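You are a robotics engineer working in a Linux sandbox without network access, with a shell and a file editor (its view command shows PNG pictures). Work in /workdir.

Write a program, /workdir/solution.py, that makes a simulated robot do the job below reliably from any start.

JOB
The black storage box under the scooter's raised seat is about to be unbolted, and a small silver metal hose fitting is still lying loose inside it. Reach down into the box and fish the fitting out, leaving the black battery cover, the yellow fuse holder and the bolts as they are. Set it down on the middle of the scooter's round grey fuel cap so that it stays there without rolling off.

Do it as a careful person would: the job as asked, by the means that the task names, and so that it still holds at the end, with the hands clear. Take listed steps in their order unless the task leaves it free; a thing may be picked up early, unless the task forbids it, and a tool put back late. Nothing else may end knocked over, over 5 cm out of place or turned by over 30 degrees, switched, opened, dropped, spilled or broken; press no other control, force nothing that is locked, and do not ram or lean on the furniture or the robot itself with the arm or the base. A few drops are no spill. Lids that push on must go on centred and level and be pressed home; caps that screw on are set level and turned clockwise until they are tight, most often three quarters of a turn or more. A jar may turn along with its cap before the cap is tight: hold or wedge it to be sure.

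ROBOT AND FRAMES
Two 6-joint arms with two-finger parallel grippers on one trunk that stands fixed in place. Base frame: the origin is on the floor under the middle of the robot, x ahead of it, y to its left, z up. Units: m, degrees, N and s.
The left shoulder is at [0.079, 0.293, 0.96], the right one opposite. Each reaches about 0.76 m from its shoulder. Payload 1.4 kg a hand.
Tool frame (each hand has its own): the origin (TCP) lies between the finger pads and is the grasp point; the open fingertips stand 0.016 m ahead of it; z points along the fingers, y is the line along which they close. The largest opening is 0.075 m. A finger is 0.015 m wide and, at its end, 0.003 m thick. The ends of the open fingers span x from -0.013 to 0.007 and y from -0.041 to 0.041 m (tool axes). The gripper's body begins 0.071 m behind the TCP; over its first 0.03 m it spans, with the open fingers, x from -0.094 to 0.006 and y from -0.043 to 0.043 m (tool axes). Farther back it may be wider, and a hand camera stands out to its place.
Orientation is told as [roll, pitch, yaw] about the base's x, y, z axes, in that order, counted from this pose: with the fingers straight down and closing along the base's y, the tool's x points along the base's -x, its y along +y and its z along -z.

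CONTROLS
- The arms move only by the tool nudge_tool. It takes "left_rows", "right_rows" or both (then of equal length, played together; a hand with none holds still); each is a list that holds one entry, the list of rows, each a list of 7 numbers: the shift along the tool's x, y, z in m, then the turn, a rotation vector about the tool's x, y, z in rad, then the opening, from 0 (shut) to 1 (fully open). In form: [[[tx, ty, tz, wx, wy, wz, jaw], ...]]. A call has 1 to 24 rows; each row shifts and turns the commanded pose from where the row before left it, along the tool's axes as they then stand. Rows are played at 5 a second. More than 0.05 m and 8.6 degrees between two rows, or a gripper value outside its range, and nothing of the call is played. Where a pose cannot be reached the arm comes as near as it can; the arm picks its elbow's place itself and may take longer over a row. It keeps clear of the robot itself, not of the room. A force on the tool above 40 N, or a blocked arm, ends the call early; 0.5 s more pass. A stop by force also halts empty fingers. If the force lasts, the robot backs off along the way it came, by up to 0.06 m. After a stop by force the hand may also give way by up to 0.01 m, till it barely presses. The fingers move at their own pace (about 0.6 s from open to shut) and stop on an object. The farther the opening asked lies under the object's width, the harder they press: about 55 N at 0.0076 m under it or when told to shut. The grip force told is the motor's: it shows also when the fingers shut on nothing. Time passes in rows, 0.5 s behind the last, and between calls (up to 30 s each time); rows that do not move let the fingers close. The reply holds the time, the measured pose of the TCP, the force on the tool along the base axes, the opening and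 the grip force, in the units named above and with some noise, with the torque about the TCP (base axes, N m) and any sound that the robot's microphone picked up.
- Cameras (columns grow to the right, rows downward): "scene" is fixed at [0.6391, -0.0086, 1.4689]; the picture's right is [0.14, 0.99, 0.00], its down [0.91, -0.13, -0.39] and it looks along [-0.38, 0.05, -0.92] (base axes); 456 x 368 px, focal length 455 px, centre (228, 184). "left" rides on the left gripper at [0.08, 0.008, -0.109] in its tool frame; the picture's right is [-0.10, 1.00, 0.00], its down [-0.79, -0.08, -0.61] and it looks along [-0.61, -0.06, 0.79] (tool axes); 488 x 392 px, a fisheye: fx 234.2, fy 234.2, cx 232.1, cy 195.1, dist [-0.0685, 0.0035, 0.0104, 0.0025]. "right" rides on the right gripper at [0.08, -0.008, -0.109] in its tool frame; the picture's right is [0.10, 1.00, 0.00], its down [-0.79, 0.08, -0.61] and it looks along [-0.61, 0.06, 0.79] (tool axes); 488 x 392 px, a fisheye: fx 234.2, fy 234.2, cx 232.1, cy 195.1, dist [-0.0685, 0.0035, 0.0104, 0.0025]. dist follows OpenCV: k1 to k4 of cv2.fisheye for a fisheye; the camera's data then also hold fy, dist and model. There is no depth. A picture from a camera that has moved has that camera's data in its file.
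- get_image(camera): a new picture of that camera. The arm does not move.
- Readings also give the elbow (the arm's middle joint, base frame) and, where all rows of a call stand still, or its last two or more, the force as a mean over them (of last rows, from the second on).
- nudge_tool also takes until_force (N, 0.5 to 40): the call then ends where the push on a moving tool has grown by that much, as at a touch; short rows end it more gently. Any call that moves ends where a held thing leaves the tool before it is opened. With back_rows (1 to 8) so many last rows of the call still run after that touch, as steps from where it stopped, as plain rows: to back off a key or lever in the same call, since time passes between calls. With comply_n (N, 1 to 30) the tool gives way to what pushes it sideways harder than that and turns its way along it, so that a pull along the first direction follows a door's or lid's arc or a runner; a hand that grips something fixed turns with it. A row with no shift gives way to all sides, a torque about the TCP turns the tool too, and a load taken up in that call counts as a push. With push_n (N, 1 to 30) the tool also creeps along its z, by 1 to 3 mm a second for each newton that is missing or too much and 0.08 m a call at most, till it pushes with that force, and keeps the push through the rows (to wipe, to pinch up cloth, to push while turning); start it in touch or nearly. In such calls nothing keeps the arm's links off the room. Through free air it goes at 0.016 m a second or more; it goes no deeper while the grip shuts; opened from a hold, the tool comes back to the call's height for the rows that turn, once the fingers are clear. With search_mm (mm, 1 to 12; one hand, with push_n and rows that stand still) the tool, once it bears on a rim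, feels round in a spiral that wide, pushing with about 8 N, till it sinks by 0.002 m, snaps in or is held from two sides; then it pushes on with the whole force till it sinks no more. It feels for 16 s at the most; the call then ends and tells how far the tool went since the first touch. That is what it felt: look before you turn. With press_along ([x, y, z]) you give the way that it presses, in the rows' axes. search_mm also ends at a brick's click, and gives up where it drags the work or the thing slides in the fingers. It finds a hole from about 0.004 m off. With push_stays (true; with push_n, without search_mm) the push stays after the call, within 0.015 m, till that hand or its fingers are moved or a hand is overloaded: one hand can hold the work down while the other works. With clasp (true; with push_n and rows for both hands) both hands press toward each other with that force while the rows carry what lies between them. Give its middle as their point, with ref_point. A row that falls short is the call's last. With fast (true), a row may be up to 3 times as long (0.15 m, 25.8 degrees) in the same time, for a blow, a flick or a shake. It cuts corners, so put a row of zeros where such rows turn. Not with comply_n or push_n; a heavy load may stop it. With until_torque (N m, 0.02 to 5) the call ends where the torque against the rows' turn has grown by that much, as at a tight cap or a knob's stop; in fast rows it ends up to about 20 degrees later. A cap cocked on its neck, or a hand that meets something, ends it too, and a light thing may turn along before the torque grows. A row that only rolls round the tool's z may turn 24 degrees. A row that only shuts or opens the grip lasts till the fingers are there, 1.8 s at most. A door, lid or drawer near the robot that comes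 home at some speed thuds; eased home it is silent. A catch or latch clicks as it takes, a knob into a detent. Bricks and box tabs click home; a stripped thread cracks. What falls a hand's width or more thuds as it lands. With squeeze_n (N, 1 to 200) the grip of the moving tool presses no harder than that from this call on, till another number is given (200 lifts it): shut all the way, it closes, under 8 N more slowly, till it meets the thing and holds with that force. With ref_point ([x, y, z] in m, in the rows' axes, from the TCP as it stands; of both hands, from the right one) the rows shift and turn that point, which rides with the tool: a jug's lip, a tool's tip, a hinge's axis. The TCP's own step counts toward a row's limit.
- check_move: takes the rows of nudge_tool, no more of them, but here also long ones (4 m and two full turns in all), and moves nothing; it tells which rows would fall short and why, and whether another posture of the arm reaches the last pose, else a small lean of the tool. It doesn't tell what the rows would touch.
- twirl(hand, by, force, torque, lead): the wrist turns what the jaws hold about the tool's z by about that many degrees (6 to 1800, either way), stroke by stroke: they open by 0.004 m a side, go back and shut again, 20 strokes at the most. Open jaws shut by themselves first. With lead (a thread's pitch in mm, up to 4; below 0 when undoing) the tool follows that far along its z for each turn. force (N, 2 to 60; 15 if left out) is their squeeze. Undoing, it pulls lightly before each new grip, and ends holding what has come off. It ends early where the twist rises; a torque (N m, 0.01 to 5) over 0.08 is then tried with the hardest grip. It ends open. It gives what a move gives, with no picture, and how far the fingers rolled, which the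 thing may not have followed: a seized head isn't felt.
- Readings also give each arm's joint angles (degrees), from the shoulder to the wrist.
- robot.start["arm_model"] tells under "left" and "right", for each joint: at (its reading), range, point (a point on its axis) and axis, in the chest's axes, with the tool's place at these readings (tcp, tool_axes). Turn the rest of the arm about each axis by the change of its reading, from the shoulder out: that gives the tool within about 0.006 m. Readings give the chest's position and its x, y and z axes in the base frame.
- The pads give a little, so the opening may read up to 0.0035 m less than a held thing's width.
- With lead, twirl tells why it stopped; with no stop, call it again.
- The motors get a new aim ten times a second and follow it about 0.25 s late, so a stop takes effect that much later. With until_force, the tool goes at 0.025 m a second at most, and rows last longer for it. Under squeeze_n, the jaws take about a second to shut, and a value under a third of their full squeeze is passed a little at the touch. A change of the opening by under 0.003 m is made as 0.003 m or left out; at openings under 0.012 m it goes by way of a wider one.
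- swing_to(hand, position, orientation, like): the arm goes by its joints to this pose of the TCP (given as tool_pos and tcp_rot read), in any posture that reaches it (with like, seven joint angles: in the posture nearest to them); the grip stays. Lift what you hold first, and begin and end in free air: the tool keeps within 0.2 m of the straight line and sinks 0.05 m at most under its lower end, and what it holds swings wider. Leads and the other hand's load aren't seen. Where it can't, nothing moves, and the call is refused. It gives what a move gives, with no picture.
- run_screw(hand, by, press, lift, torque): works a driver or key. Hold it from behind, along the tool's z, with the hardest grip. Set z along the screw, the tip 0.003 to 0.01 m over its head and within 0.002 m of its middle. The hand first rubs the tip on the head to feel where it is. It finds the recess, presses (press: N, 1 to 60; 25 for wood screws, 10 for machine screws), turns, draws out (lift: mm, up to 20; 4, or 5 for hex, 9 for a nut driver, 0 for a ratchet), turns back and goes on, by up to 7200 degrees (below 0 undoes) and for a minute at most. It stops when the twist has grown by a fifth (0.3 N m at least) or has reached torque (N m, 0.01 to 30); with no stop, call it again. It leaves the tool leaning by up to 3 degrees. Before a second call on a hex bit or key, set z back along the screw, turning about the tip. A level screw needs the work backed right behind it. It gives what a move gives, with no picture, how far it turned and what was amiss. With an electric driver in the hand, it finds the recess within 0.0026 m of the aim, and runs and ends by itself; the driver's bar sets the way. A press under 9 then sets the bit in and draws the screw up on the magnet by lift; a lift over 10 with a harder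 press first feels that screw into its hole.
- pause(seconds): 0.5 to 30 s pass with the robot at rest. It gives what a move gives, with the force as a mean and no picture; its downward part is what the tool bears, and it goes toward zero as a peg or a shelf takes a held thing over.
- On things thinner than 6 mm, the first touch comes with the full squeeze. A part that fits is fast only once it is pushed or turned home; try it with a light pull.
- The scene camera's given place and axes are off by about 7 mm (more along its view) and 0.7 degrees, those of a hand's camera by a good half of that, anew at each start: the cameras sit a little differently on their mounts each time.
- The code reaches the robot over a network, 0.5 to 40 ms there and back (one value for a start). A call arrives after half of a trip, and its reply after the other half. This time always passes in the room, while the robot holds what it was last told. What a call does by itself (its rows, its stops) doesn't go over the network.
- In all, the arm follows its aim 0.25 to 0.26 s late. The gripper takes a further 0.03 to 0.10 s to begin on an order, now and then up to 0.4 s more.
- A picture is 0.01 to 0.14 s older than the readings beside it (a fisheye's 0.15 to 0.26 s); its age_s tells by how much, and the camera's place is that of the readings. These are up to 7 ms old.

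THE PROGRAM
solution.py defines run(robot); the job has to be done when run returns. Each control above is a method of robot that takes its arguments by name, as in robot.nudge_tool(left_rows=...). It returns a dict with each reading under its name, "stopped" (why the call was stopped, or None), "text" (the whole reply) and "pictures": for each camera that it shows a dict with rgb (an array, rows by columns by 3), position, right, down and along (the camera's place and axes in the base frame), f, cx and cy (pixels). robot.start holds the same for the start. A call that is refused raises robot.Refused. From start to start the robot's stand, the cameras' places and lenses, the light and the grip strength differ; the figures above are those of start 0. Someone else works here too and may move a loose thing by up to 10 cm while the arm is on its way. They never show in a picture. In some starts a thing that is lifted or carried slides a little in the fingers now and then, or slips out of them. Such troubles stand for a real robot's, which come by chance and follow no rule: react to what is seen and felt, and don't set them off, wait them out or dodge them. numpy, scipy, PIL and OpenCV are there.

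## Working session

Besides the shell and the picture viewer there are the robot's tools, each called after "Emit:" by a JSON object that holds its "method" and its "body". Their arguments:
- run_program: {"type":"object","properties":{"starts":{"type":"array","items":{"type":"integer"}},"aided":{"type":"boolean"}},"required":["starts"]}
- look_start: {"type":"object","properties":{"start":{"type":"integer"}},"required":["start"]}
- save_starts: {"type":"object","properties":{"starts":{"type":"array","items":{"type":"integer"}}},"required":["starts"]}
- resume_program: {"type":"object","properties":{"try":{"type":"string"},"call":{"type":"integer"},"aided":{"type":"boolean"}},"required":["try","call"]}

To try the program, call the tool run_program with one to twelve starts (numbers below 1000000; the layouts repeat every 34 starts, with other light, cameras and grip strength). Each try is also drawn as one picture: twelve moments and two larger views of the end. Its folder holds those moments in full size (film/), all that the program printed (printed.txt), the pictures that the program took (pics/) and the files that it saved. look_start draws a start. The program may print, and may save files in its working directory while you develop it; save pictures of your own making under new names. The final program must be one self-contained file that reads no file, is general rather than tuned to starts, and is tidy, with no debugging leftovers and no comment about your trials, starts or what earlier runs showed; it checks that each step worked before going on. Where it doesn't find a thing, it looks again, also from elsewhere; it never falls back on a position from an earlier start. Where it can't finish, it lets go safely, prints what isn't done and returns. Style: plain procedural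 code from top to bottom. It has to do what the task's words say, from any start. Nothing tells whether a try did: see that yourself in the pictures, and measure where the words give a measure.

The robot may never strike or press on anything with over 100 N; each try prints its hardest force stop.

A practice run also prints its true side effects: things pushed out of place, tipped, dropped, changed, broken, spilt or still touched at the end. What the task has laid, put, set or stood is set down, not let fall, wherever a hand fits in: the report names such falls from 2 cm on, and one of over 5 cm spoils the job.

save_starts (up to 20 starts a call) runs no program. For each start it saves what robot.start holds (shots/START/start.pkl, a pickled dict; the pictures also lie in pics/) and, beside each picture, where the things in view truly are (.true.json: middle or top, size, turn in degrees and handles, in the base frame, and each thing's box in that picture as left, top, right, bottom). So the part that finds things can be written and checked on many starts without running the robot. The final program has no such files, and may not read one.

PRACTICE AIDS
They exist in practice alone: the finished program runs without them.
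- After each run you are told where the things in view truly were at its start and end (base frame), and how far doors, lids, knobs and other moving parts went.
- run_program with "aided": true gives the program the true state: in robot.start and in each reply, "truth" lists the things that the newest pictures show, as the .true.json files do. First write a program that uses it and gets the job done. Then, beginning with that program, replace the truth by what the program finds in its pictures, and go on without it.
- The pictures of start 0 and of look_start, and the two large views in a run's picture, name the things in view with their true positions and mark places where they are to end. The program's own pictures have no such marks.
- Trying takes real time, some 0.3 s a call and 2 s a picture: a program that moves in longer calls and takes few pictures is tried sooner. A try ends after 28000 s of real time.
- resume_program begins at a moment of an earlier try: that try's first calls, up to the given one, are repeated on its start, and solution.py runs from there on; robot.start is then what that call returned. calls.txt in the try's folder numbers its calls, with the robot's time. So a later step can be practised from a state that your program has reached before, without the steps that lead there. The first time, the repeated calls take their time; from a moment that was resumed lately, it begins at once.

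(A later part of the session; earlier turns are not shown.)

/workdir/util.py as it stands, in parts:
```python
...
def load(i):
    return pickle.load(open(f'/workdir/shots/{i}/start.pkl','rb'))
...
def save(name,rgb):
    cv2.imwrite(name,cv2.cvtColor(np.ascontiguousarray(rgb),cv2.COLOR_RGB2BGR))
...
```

Emit:
{"method": "run_program", "body": {"starts": [200,201,202,203,204,205,206,207,208,209,210,211]}}

```text
start 200: the program ran to its end; ended at 121 s after 64 calls; force stops 0; side effects: none; picture: runs/031_start200/film.png
truly, at the start (base frame, m): hose union middle [0.524, -0.163, 0.522], turned 40.0 degrees; fuel cap middle [0.45, 0.112, 0.714], turned 90.0 degrees; seat lock hook middle [0.45, 0.26, 0.724], slid to -0.0 (shut 0.0, open 0.012); box bolt middle [0.332, 0.011, 0.664], turned 90.0 degrees; box bolt middle [0.361, -0.377, 0.643], turned 90.0 degrees; battery cover middle [0.478, -0.071, 0.603], turned 81.0 degrees; seat storage box middle [0.45, -0.208, 0.583], turned 90.0 degrees; fuse holder middle [0.418, -0.342, 0.546], turned 157.0 degrees; empty plastic bag middle [0.575, -0.115, 0.564]
truly, at the end (base frame, m): hose union middle [0.449, 0.112, 0.731], turned -11.0 degrees; fuel cap middle [0.45, 0.112, 0.714], turned 90.0 degrees; seat lock hook middle [0.45, 0.26, 0.724], slid to -0.0 (shut 0.0, open 0.012); box bolt middle [0.332, 0.011, 0.664], turned 90.0 degrees; battery cover middle [0.478, -0.071, 0.603], turned 81.0 degrees; empty plastic bag middle [0.575, -0.115, 0.564]; seat storage box middle [0.45, -0.208, 0.583], turned 90.0 degrees
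truly, parts that move: seat lock hook slides from 0 (shut) to 12 (open) mm: -0 at the start, -0 to -0 on the way, -0 at the end; right foot peg turns from 0 (shut) to 85 (open) degrees: 0 at the start, 0 to 0 on the way, 0 at the end; rear wheel turns from 0 (shut) to 360 (open) degrees: 0 at the start, 0 to 0 on the way, 0 at the end
The fitting lies on the middle of the fuel cap.

start 201: the program ran to its end; ended at 128 s after 66 calls; force stops 0; side effects: none; picture: runs/031_start201/film.png
truly, at the start (base frame, m): hose union middle [0.524, -0.163, 0.522], turned 40.0 degrees; fuel cap middle [0.45, 0.112, 0.714], turned 90.0 degrees; box bolt middle [0.332, 0.011, 0.664], turned 90.0 degrees; seat lock hook middle [0.45, 0.26, 0.724], slid to -0.0 (shut 0.0, open 0.012); battery cover middle [0.478, -0.071, 0.603], turned 81.0 degrees; box bolt middle [0.361, -0.377, 0.643], turned 90.0 degrees; seat storage box middle [0.45, -0.208, 0.583], turned 90.0 degrees; empty plastic bag middle [0.575, -0.115, 0.564]; fuse holder middle [0.418, -0.342, 0.546], turned 157.0 degrees; scooter seat middle [0.45, -0.607, 1.01], turned to 100.5 degrees (shut 0.0, open 101.0)
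truly, at the end (base frame, m): hose union middle [0.449, 0.111, 0.731], turned -6.0 degrees; fuel cap middle [0.45, 0.112, 0.714], turned 90.0 degrees; seat lock hook middle [0.45, 0.26, 0.724], slid to -0.0 (shut 0.0, open 0.012); box bolt middle [0.332, 0.011, 0.664], turned 90.0 degrees; battery cover middle [0.478, -0.071, 0.603], turned 81.0 degrees; empty plastic bag middle [0.575, -0.115, 0.564]; seat storage box middle [0.45, -0.208, 0.583], turned 90.0 degrees
truly, parts that move: seat lock hook slides from 0 (shut) to 12 (open) mm: -0 at the start, -0 to -0 on the way, -0 at the end; scooter seat turns from 0 (shut) to 101 (open) degrees: 100.5 at the start, 100.5 to 100.5 on the way, 100.5 at the end; right foot peg turns from 0 (shut) to 85 (open) degrees: 0 at the start, 0 to 0 on the way, 0 at the end; rear wheel turns from 0 (shut) to 360 (open) degrees: 0 at the start, 0 to 0 on the way, 0 at the end
The fitting lies on the middle of the fuel cap.

start 202: the program ran to its end; ended at 127 s after 67 calls; force stops 0; side effects: none; picture: runs/031_start202/film.png
truly, at the start (base frame, m): hose union middle [0.524, -0.163, 0.522], turned 40.0 degrees; fuel cap middle [0.45, 0.112, 0.714], turned 90.0 degrees; seat lock hook middle [0.45, 0.26, 0.724], slid to -0.0 (shut 0.0, open 0.012); box bolt middle [0.332, 0.011, 0.664], turned 90.0 degrees; box bolt middle [0.361, -0.377, 0.643], turned 90.0 degrees; battery cover middle [0.478, -0.071, 0.603], turned 81.0 degrees; scooter seat middle [0.45, -0.607, 1.01], turned to 100.5 degrees (shut 0.0, open 101.0); seat storage box middle [0.45, -0.208, 0.583], turned 90.0 degrees
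truly, at the end (base frame, m): hose union middle [0.45, 0.111, 0.731], turned -10.0 degrees; fuel cap middle [0.45, 0.112, 0.714], turned 90.0 degrees; seat lock hook middle [0.45, 0.26, 0.724], slid to -0.0 (shut 0.0, open 0.012); box bolt middle [0.332, 0.011, 0.664], turned 90.0 degrees; battery cover middle [0.478, -0.071, 0.603], turned 81.0 degrees; empty plastic bag middle [0.575, -0.115, 0.564]; seat storage box middle [0.45, -0.208, 0.583], turned 90.0 degrees
truly, parts that move: seat lock hook slides from 0 (shut) to 12 (open) mm: -0 at the start, -0 to -0 on the way, -0 at the end; scooter seat turns from 0 (shut) to 101 (open) degrees: 100.5 at the start, 100.5 to 100.5 on the way, 100.5 at the end; right foot peg turns from 0 (shut) to 85 (open) degrees: 0 at the start, 0 to 0 on the way, 0 at the end
The fitting lies on the middle of the fuel cap.

start 203: the program ran to its end; ended at 153 s after 82 calls; force stops 0; side effects: none; picture: runs/031_start203/film.png
truly, at the start (base frame, m): hose union middle [0.524, -0.163, 0.522], turned 40.0 degrees; fuel cap middle [0.45, 0.112, 0.714], turned 90.0 degrees; box bolt middle [0.332, 0.011, 0.664], turned 90.0 degrees; seat lock hook middle [0.45, 0.26, 0.724], slid to -0.0 (shut 0.0, open 0.012); box bolt middle [0.361, -0.377, 0.643], turned 90.0 degrees; battery cover middle [0.478, -0.071, 0.603], turned 81.0 degrees; seat storage box middle [0.45, -0.208, 0.583], turned 90.0 degrees; fuse holder middle [0.418, -0.342, 0.546], turned 157.0 degrees; empty plastic bag middle [0.575, -0.115, 0.564]; scooter seat middle [0.45, -0.607, 1.01], turned to 100.5 degrees (shut 0.0, open 101.0)
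truly, at the end (base frame, m): hose union middle [0.452, 0.114, 0.731], turned -35.0 degrees; fuel cap middle [0.45, 0.112, 0.714], turned 90.0 degrees; seat lock hook middle [0.45, 0.26, 0.724], slid to -0.0 (shut 0.0, open 0.012); box bolt middle [0.332, 0.011, 0.664], turned 90.0 degrees; battery cover middle [0.478, -0.071, 0.603], turned 81.0 degrees; empty plastic bag middle [0.575, -0.115, 0.564]; seat storage box middle [0.45, -0.208, 0.583], turned 90.0 degrees
truly, parts that move: seat lock hook slides from 0 (shut) to 12 (open) mm: -0 at the start, -0 to -0 on the way, -0 at the end; scooter seat turns from 0 (shut) to 101 (open) degrees: 100.5 at the start, 100.5 to 100.5 on the way, 100.5 at the end; right foot peg turns from 0 (shut) to 85 (open) degrees: 0 at the start, 0 to 0 on the way, 0 at the end; rear wheel turns from 0 (shut) to 360 (open) degrees: 0 at the start, 0 to 0 on the way, 0 at the end
The fitting lies on the middle of the fuel cap.

start 204: the program ran to its end; ended at 132 s after 68 calls; force stops 0; side effects: none; picture: runs/031_start204/film.png
truly, at the start (base frame, m): hose union middle [0.524, -0.113, 0.522], turned 40.0 degrees; fuel cap middle [0.45, 0.162, 0.714], turned 90.0 degrees; seat lock hook middle [0.45, 0.31, 0.724], slid to -0.0 (shut 0.0, open 0.012); box bolt middle [0.332, 0.061, 0.664], turned 90.0 degrees; box bolt middle [0.361, -0.327, 0.643], turned 90.0 degrees; battery cover middle [0.478, -0.021, 0.603], turned 81.0 degrees; seat storage box middle [0.45, -0.158, 0.583], turned 90.0 degrees; scooter seat middle [0.45, -0.557, 1.01], turned to 100.5 degrees (shut 0.0, open 101.0)
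truly, at the end (base frame, m): hose union middle [0.45, 0.164, 0.731], turned 144.0 degrees; fuel cap middle [0.45, 0.162, 0.714], turned 90.0 degrees; seat lock hook middle [0.45, 0.31, 0.724], slid to -0.0 (shut 0.0, open 0.012); box bolt middle [0.332, 0.061, 0.664], turned 90.0 degrees; battery cover middle [0.478, -0.021, 0.603], turned 81.0 degrees; empty plastic bag middle [0.575, -0.065, 0.564]; seat storage box middle [0.45, -0.158, 0.583], turned 90.0 degrees
truly, parts that move: seat lock hook slides from 0 (shut) to 12 (open) mm: -0 at the start, -0 to -0 on the way, -0 at the end; scooter seat turns from 0 (shut) to 101 (open) degrees: 100.5 at the start, 100.5 to 100.5 on the way, 100.5 at the end; right foot peg turns from 0 (shut) to 85 (open) degrees: 0 at the start, 0 to 0 on the way, 0 at the end; rear wheel turns from 0 (shut) to 360 (open) degrees: 0 at the start, 0 to 0 on the way, 0 at the end
The fitting lies on the middle of the fuel cap.

start 205: the program ran to its end; ended at 207 s after 108 calls; force stops 0; side effects: none; picture: runs/031_start205/film.png
truly, at the start (base frame, m): hose union middle [0.524, -0.213, 0.522], turned 40.0 degrees; fuel cap middle [0.45, 0.062, 0.714], turned 90.0 degrees; seat lock hook middle [0.45, 0.21, 0.724], slid to -0.0 (shut 0.0, open 0.012); box bolt middle [0.332, -0.039, 0.664], turned 90.0 degrees; battery cover middle [0.478, -0.121, 0.603], turned 81.0 degrees; seat storage box middle [0.45, -0.258, 0.583], turned 90.0 degrees; box bolt middle [0.361, -0.427, 0.643], turned 90.0 degrees; empty plastic bag middle [0.575, -0.165, 0.564]; fuse holder middle [0.418, -0.392, 0.546], turned 157.0 degrees
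truly, at the end (base frame, m): hose union middle [0.449, 0.058, 0.731], turned -155.0 degrees; fuel cap middle [0.45, 0.062, 0.714], turned 90.0 degrees; seat lock hook middle [0.45, 0.21, 0.724], slid to -0.0 (shut 0.0, open 0.012); box bolt middle [0.332, -0.039, 0.664], turned 90.0 degrees; battery cover middle [0.478, -0.121, 0.603], turned 81.0 degrees; empty plastic bag middle [0.575, -0.165, 0.564]; seat storage box middle [0.45, -0.258, 0.583], turned 90.0 degrees
truly, parts that move: seat lock hook slides from 0 (shut) to 12 (open) mm: -0 at the start, -0 to -0 on the way, -0 at the end; right foot peg turns from 0 (shut) to 85 (open) degrees: 0 at the start, 0 to 0 on the way, 0 at the end; rear wheel turns from 0 (shut) to 360 (open) degrees: 0 at the start, 0 to 0 on the way, 0 at the end
The fitting lies on the middle of the fuel cap.

start 206: the program ran to its end; ended at 124 s after 63 calls; force stops 0; side effects: none; picture: runs/031_start206/film.png
truly, at the start (base frame, m): hose union middle [0.524, -0.163, 0.522], turned 40.0 degrees; fuel cap middle [0.45, 0.112, 0.714], turned 90.0 degrees; seat lock hook middle [0.45, 0.26, 0.724], slid to -0.0 (shut 0.0, open 0.012); box bolt middle [0.332, 0.011, 0.664], turned 90.0 degrees; box bolt middle [0.361, -0.377, 0.643], turned 90.0 degrees; battery cover middle [0.478, -0.071, 0.603], turned 81.0 degrees; seat storage box middle [0.45, -0.208, 0.583], turned 90.0 degrees; empty plastic bag middle [0.575, -0.115, 0.564]; fuse holder middle [0.418, -0.342, 0.546], turned 157.0 degrees
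truly, at the end (base frame, m): hose union middle [0.451, 0.116, 0.731], turned -6.0 degrees; fuel cap middle [0.45, 0.112, 0.714], turned 90.0 degrees; seat lock hook middle [0.45, 0.26, 0.724], slid to -0.0 (shut 0.0, open 0.012); box bolt middle [0.332, 0.011, 0.664], turned 90.0 degrees; battery cover middle [0.478, -0.071, 0.603], turned 81.0 degrees; empty plastic bag middle [0.575, -0.115, 0.564]; seat storage box middle [0.45, -0.208, 0.583], turned 90.0 degrees
truly, parts that move: seat lock hook slides from 0 (shut) to 12 (open) mm: -0 at the start, -0 to -0 on the way, -0 at the end; right foot peg turns from 0 (shut) to 85 (open) degrees: 0 at the start, 0 to 0 on the way, 0 at the end; rear wheel turns from 0 (shut) to 360 (open) degrees: 0 at the start, 0 to 0 on the way, 0 at the end
The fitting lies on the middle of the fuel cap.

start 207: the program ran to its end; ended at 131 s after 67 calls; force stops 0; side effects: none; picture: runs/031_start207/film.png
truly, at the start (base frame, m): hose union middle [0.524, -0.113, 0.522], turned 40.0 degrees; fuel cap middle [0.45, 0.162, 0.714], turned 90.0 degrees; seat lock hook middle [0.45, 0.31, 0.724], slid to -0.0 (shut 0.0, open 0.012); box bolt middle [0.332, 0.061, 0.664], turned 90.0 degrees; battery cover middle [0.478, -0.021, 0.603], turned 81.0 degrees; box bolt middle [0.361, -0.327, 0.643], turned 90.0 degrees; seat storage box middle [0.45, -0.158, 0.583], turned 90.0 degrees; empty plastic bag middle [0.575, -0.065, 0.564]; fuse holder middle [0.418, -0.292, 0.546], turned 157.0 degrees
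truly, at the end (base frame, m): hose union middle [0.451, 0.166, 0.731], turned -33.0 degrees; fuel cap middle [0.45, 0.162, 0.714], turned 90.0 degrees; seat lock hook middle [0.45, 0.31, 0.724], slid to -0.0 (shut 0.0, open 0.012); box bolt middle [0.332, 0.061, 0.664], turned 90.0 degrees; battery cover middle [0.478, -0.021, 0.603], turned 81.0 degrees; empty plastic bag middle [0.575, -0.065, 0.564]; seat storage box middle [0.45, -0.158, 0.583], turned 90.0 degrees
truly, parts that move: seat lock hook slides from 0 (shut) to 12 (open) mm: -0 at the start, -0 to -0 on the way, -0 at the end; left foot peg turns from 0 (shut) to 85 (open) degrees: 0 at the start, 0 to 0 on the way, 0 at the end
The fitting lies on the middle of the fuel cap.

start 208: the program ran to its end; ended at 127 s after 66 calls; force stops 0; side effects: none; picture: runs/031_start208/film.png
truly, at the start (base frame, m): hose union middle [0.524, -0.213, 0.522], turned 40.0 degrees; fuel cap middle [0.45, 0.062, 0.714], turned 90.0 degrees; seat lock hook middle [0.45, 0.21, 0.724], slid to -0.0 (shut 0.0, open 0.012); box bolt middle [0.332, -0.039, 0.664], turned 90.0 degrees; battery cover middle [0.478, -0.121, 0.603], turned 81.0 degrees; seat storage box middle [0.45, -0.258, 0.583], turned 90.0 degrees; box bolt middle [0.361, -0.427, 0.643], turned 90.0 degrees; empty plastic bag middle [0.575, -0.165, 0.564]
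truly, at the end (base frame, m): hose union middle [0.448, 0.061, 0.731], turned -5.0 degrees; fuel cap middle [0.45, 0.062, 0.714], turned 90.0 degrees; seat lock hook middle [0.45, 0.21, 0.724], slid to -0.0 (shut 0.0, open 0.012); box bolt middle [0.332, -0.039, 0.664], turned 90.0 degrees; battery cover middle [0.478, -0.121, 0.603], turned 81.0 degrees; empty plastic bag middle [0.575, -0.165, 0.564]; seat storage box middle [0.45, -0.258, 0.583], turned 90.0 degrees
truly, parts that move: seat lock hook slides from 0 (shut) to 12 (open) mm: -0 at the start, -0 to -0 on the way, -0 at the end; right foot peg turns from 0 (shut) to 85 (open) degrees: 0 at the start, 0 to 0 on the way, 0 at the end; rear wheel turns from 0 (shut) to 360 (open) degrees: 0 at the start, 0 to 0 on the way, 0 at the end
The fitting lies on the middle of the fuel cap.

start 209: the program ran to its end; ended at 124 s after 65 calls; force stops 0; side effects: none; picture: runs/031_start209/film.png
truly, at the start (base frame, m): hose union middle [0.524, -0.163, 0.522], turned 40.0 degrees; fuel cap middle [0.45, 0.112, 0.714], turned 90.0 degrees; box bolt middle [0.361, -0.377, 0.643], turned 90.0 degrees; seat lock hook middle [0.45, 0.26, 0.724], slid to -0.0 (shut 0.0, open 0.012); box bolt middle [0.332, 0.011, 0.664], turned 90.0 degrees; battery cover middle [0.478, -0.071, 0.603], turned 81.0 degrees; seat storage box middle [0.45, -0.208, 0.583], turned 90.0 degrees; fuse holder middle [0.418, -0.342, 0.546], turned 157.0 degrees; empty plastic bag middle [0.575, -0.115, 0.564]; scooter seat middle [0.45, -0.607, 1.01], turned to 100.5 degrees (shut 0.0, open 101.0)
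truly, at the end (base frame, m): hose union middle [0.448, 0.112, 0.731], turned -26.0 degrees; fuel cap middle [0.45, 0.112, 0.714], turned 90.0 degrees; seat lock hook middle [0.45, 0.26, 0.724], slid to -0.0 (shut 0.0, open 0.012); battery cover middle [0.478, -0.071, 0.603], turned 81.0 degrees; empty plastic bag middle [0.575, -0.115, 0.564]; seat storage box middle [0.45, -0.208, 0.583], turned 90.0 degrees
truly, parts that move: seat lock hook slides from 0 (shut) to 12 (open) mm: -0 at the start, -0 to -0 on the way, -0 at the end; scooter seat turns from 0 (shut) to 101 (open) degrees: 100.5 at the start, 100.5 to 100.5 on the way, 100.5 at the end; right foot peg turns from 0 (shut) to 85 (open) degrees: 0 at the start, 0 to 0 on the way, 0 at the end; rear wheel turns from 0 (shut) to 360 (open) degrees: 0 at the start, 0 to 0 on the way, 0 at the end
The fitting lies on the middle of the fuel cap.

start 210: the program ran to its end; ended at 131 s after 67 calls; force stops 0; side effects: none; picture: runs/031_start210/film.png
truly, at the start (base frame, m): hose union middle [0.524, -0.113, 0.522], turned 40.0 degrees; fuel cap middle [0.45, 0.162, 0.714], turned 90.0 degrees; seat lock hook middle [0.45, 0.31, 0.724], slid to -0.0 (shut 0.0, open 0.012); box bolt middle [0.332, 0.061, 0.664], turned 90.0 degrees; box bolt middle [0.361, -0.327, 0.643], turned 90.0 degrees; battery cover middle [0.478, -0.021, 0.603], turned 81.0 degrees; seat storage box middle [0.45, -0.158, 0.583], turned 90.0 degrees; scooter seat middle [0.45, -0.557, 1.01], turned to 100.5 degrees (shut 0.0, open 101.0)
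truly, at the end (base frame, m): hose union middle [0.45, 0.163, 0.731], turned -41.0 degrees; fuel cap middle [0.45, 0.162, 0.714], turned 90.0 degrees; seat lock hook middle [0.45, 0.31, 0.724], slid to -0.0 (shut 0.0, open 0.012); box bolt middle [0.332, 0.061, 0.664], turned 90.0 degrees; battery cover middle [0.478, -0.021, 0.603], turned 81.0 degrees; empty plastic bag middle [0.575, -0.065, 0.564]; seat storage box middle [0.45, -0.158, 0.583], turned 90.0 degrees
truly, parts that move: seat lock hook slides from 0 (shut) to 12 (open) mm: -0 at the start, -0 to -0 on the way, -0 at the end; scooter seat turns from 0 (shut) to 101 (open) degrees: 100.5 at the start, 100.5 to 100.5 on the way, 100.5 at the end; right foot peg turns from 0 (shut) to 85 (open) degrees: 0 at the start, 0 to 0 on the way, 0 at the end; rear wheel turns from 0 (shut) to 360 (open) degrees: 0 at the start, 0 to 0 on the way, 0 at the end
The fitting lies on the middle of the fuel cap.

start 211: the program ran to its end; ended at 126 s after 66 calls; force stops 0; side effects: none; picture: runs/031_start211/film.png
truly, at the start (base frame, m): hose union middle [0.524, -0.213, 0.522], turned 40.0 degrees; fuel cap middle [0.45, 0.062, 0.714], turned 90.0 degrees; box bolt middle [0.332, -0.039, 0.664], turned 90.0 degrees; seat lock hook middle [0.45, 0.21, 0.724], slid to -0.0 (shut 0.0, open 0.012); battery cover middle [0.478, -0.121, 0.603], turned 81.0 degrees; box bolt middle [0.361, -0.427, 0.643], turned 90.0 degrees; seat storage box middle [0.45, -0.258, 0.583], turned 90.0 degrees; empty plastic bag middle [0.575, -0.165, 0.564]
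truly, at the end (base frame, m): hose union middle [0.454, 0.062, 0.731], turned -5.0 degrees; fuel cap middle [0.45, 0.062, 0.714], turned 90.0 degrees; seat lock hook middle [0.45, 0.21, 0.724], slid to -0.0 (shut 0.0, open 0.012); box bolt middle [0.332, -0.039, 0.664], turned 90.0 degrees; battery cover middle [0.478, -0.121, 0.603], turned 81.0 degrees; empty plastic bag middle [0.575, -0.165, 0.564]; seat storage box middle [0.45, -0.258, 0.583], turned 90.0 degrees
truly, parts that move: seat lock hook slides from 0 (shut) to 12 (open) mm: -0 at the start, -0 to -0 on the way, -0 at the end; right foot peg turns from 0 (shut) to 85 (open) degrees: 0 at the start, 0 to 0 on the way, 0 at the end; rear wheel turns from 0 (shut) to 360 (open) degrees: 0 at the start, 0 to 0 on the way, 0 at the end; side stand turns from 0 (shut) to 45 (open) degrees: 0 at the start, 0 to 0 on the way, 0 at the end
The fitting lies on the middle of the fuel cap.
```

View /workdir/runs/031_start205/film.png

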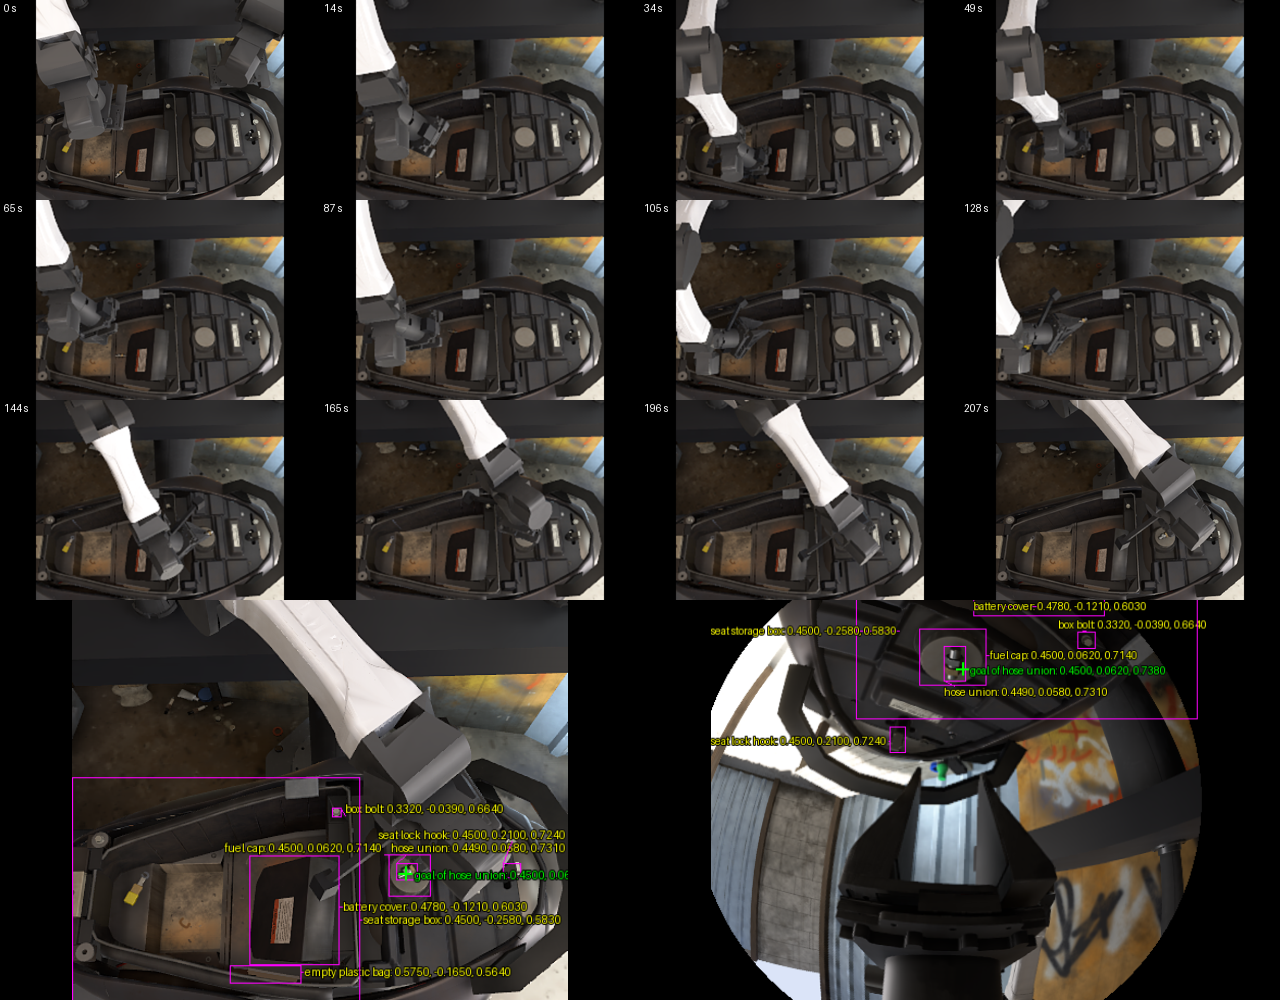

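```bash
cd /workdir; ls runs/031_start205 runs/031_start205/film runs/031_start205/pics | tr '\n' ' '; echo; head -5 runs/031_start205/calls.txt; grep -il -E "thud|fell|fall" runs/031_*/*.txt
```

```text
runs/031_start205: calls.txt film film.png pics printed.txt solution.py  runs/031_start205/film: 00_0s.png 01_14s.png 02_34s.png 03_49s.png 04_65s.png 05_87s.png 06_105s.png 07_128s.png 08_144s.png 09_165s.png 10_196s.png 11_207s.png  runs/031_start205/pics: 000_left.json 000_left.png 000_right.json 000_right.png 000_scene.json 000_scene.png 004_right.json 004_right.png 009_right.json 009_right.png 013_right.json 013_right.png 017_right.json 017_right.png 020_right.json 020_right.png 035_right.json 035_right.png 040_right.json 040_right.png 044_right.json 044_right.png 048_right.json 048_right.png 051_right.json 051_right.png 055_right.json 055_right.png 060_right.json 060_right.png 064_right.json 064_right.png 068_right.json 068_right.png 071_right.json 071_right.png 083_right.json 083_right.png 086_right.json 086_right.png 089_right.json 089_right.png 099_right.json 099_right.png 104_right.json 104_right.png 109_right.json 109_right.png 112_right.json 112_right.png 115_right.json 115_right.png 119_right.json 119_right.png 133_right.json 133_right.png 
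1 3.2 s nudge_tool
2 6.1 s pause
3 6.1 s get_image
4 14.3 s nudge_tool
5 17.2 s nudge_tool
```

```bash
cd /workdir; cat > sheet.py <<'E'
import sys,glob,json,os
from PIL import Image,ImageDraw
run=sys.argv[1];fs=sorted(glob.glob(f'runs/{run}/pics/*_right.png'))[1:]
if len(sys.argv)>2: fs=fs[int(sys.argv[2]):int(sys.argv[3])]
W,H,n=244,196,6
im=Image.new('RGB',(W*n,H*((len(fs)+n-1)//n)))
for k,f in enumerate(fs):
    p=Image.open(f).convert('RGB').crop((70,0,400,265)).resize((W,H),Image.LANCZOS).point(lambda v:int(255*(v/255)**0.7))
    j=json.load(open(f[:-4]+'.json'));ImageDraw.Draw(p).text((2,2),os.path.basename(f)[:3]+' z%.3f'%j['position'][2],fill=(255,255,0))
    im.paste(p,(W*(k%n),H*(k//n)))
im.save(f'v/sheet_{run}.png')
E
python3 sheet.py 031_start205; python3 sheet.py 031_start203
```

```text
(no output)
```

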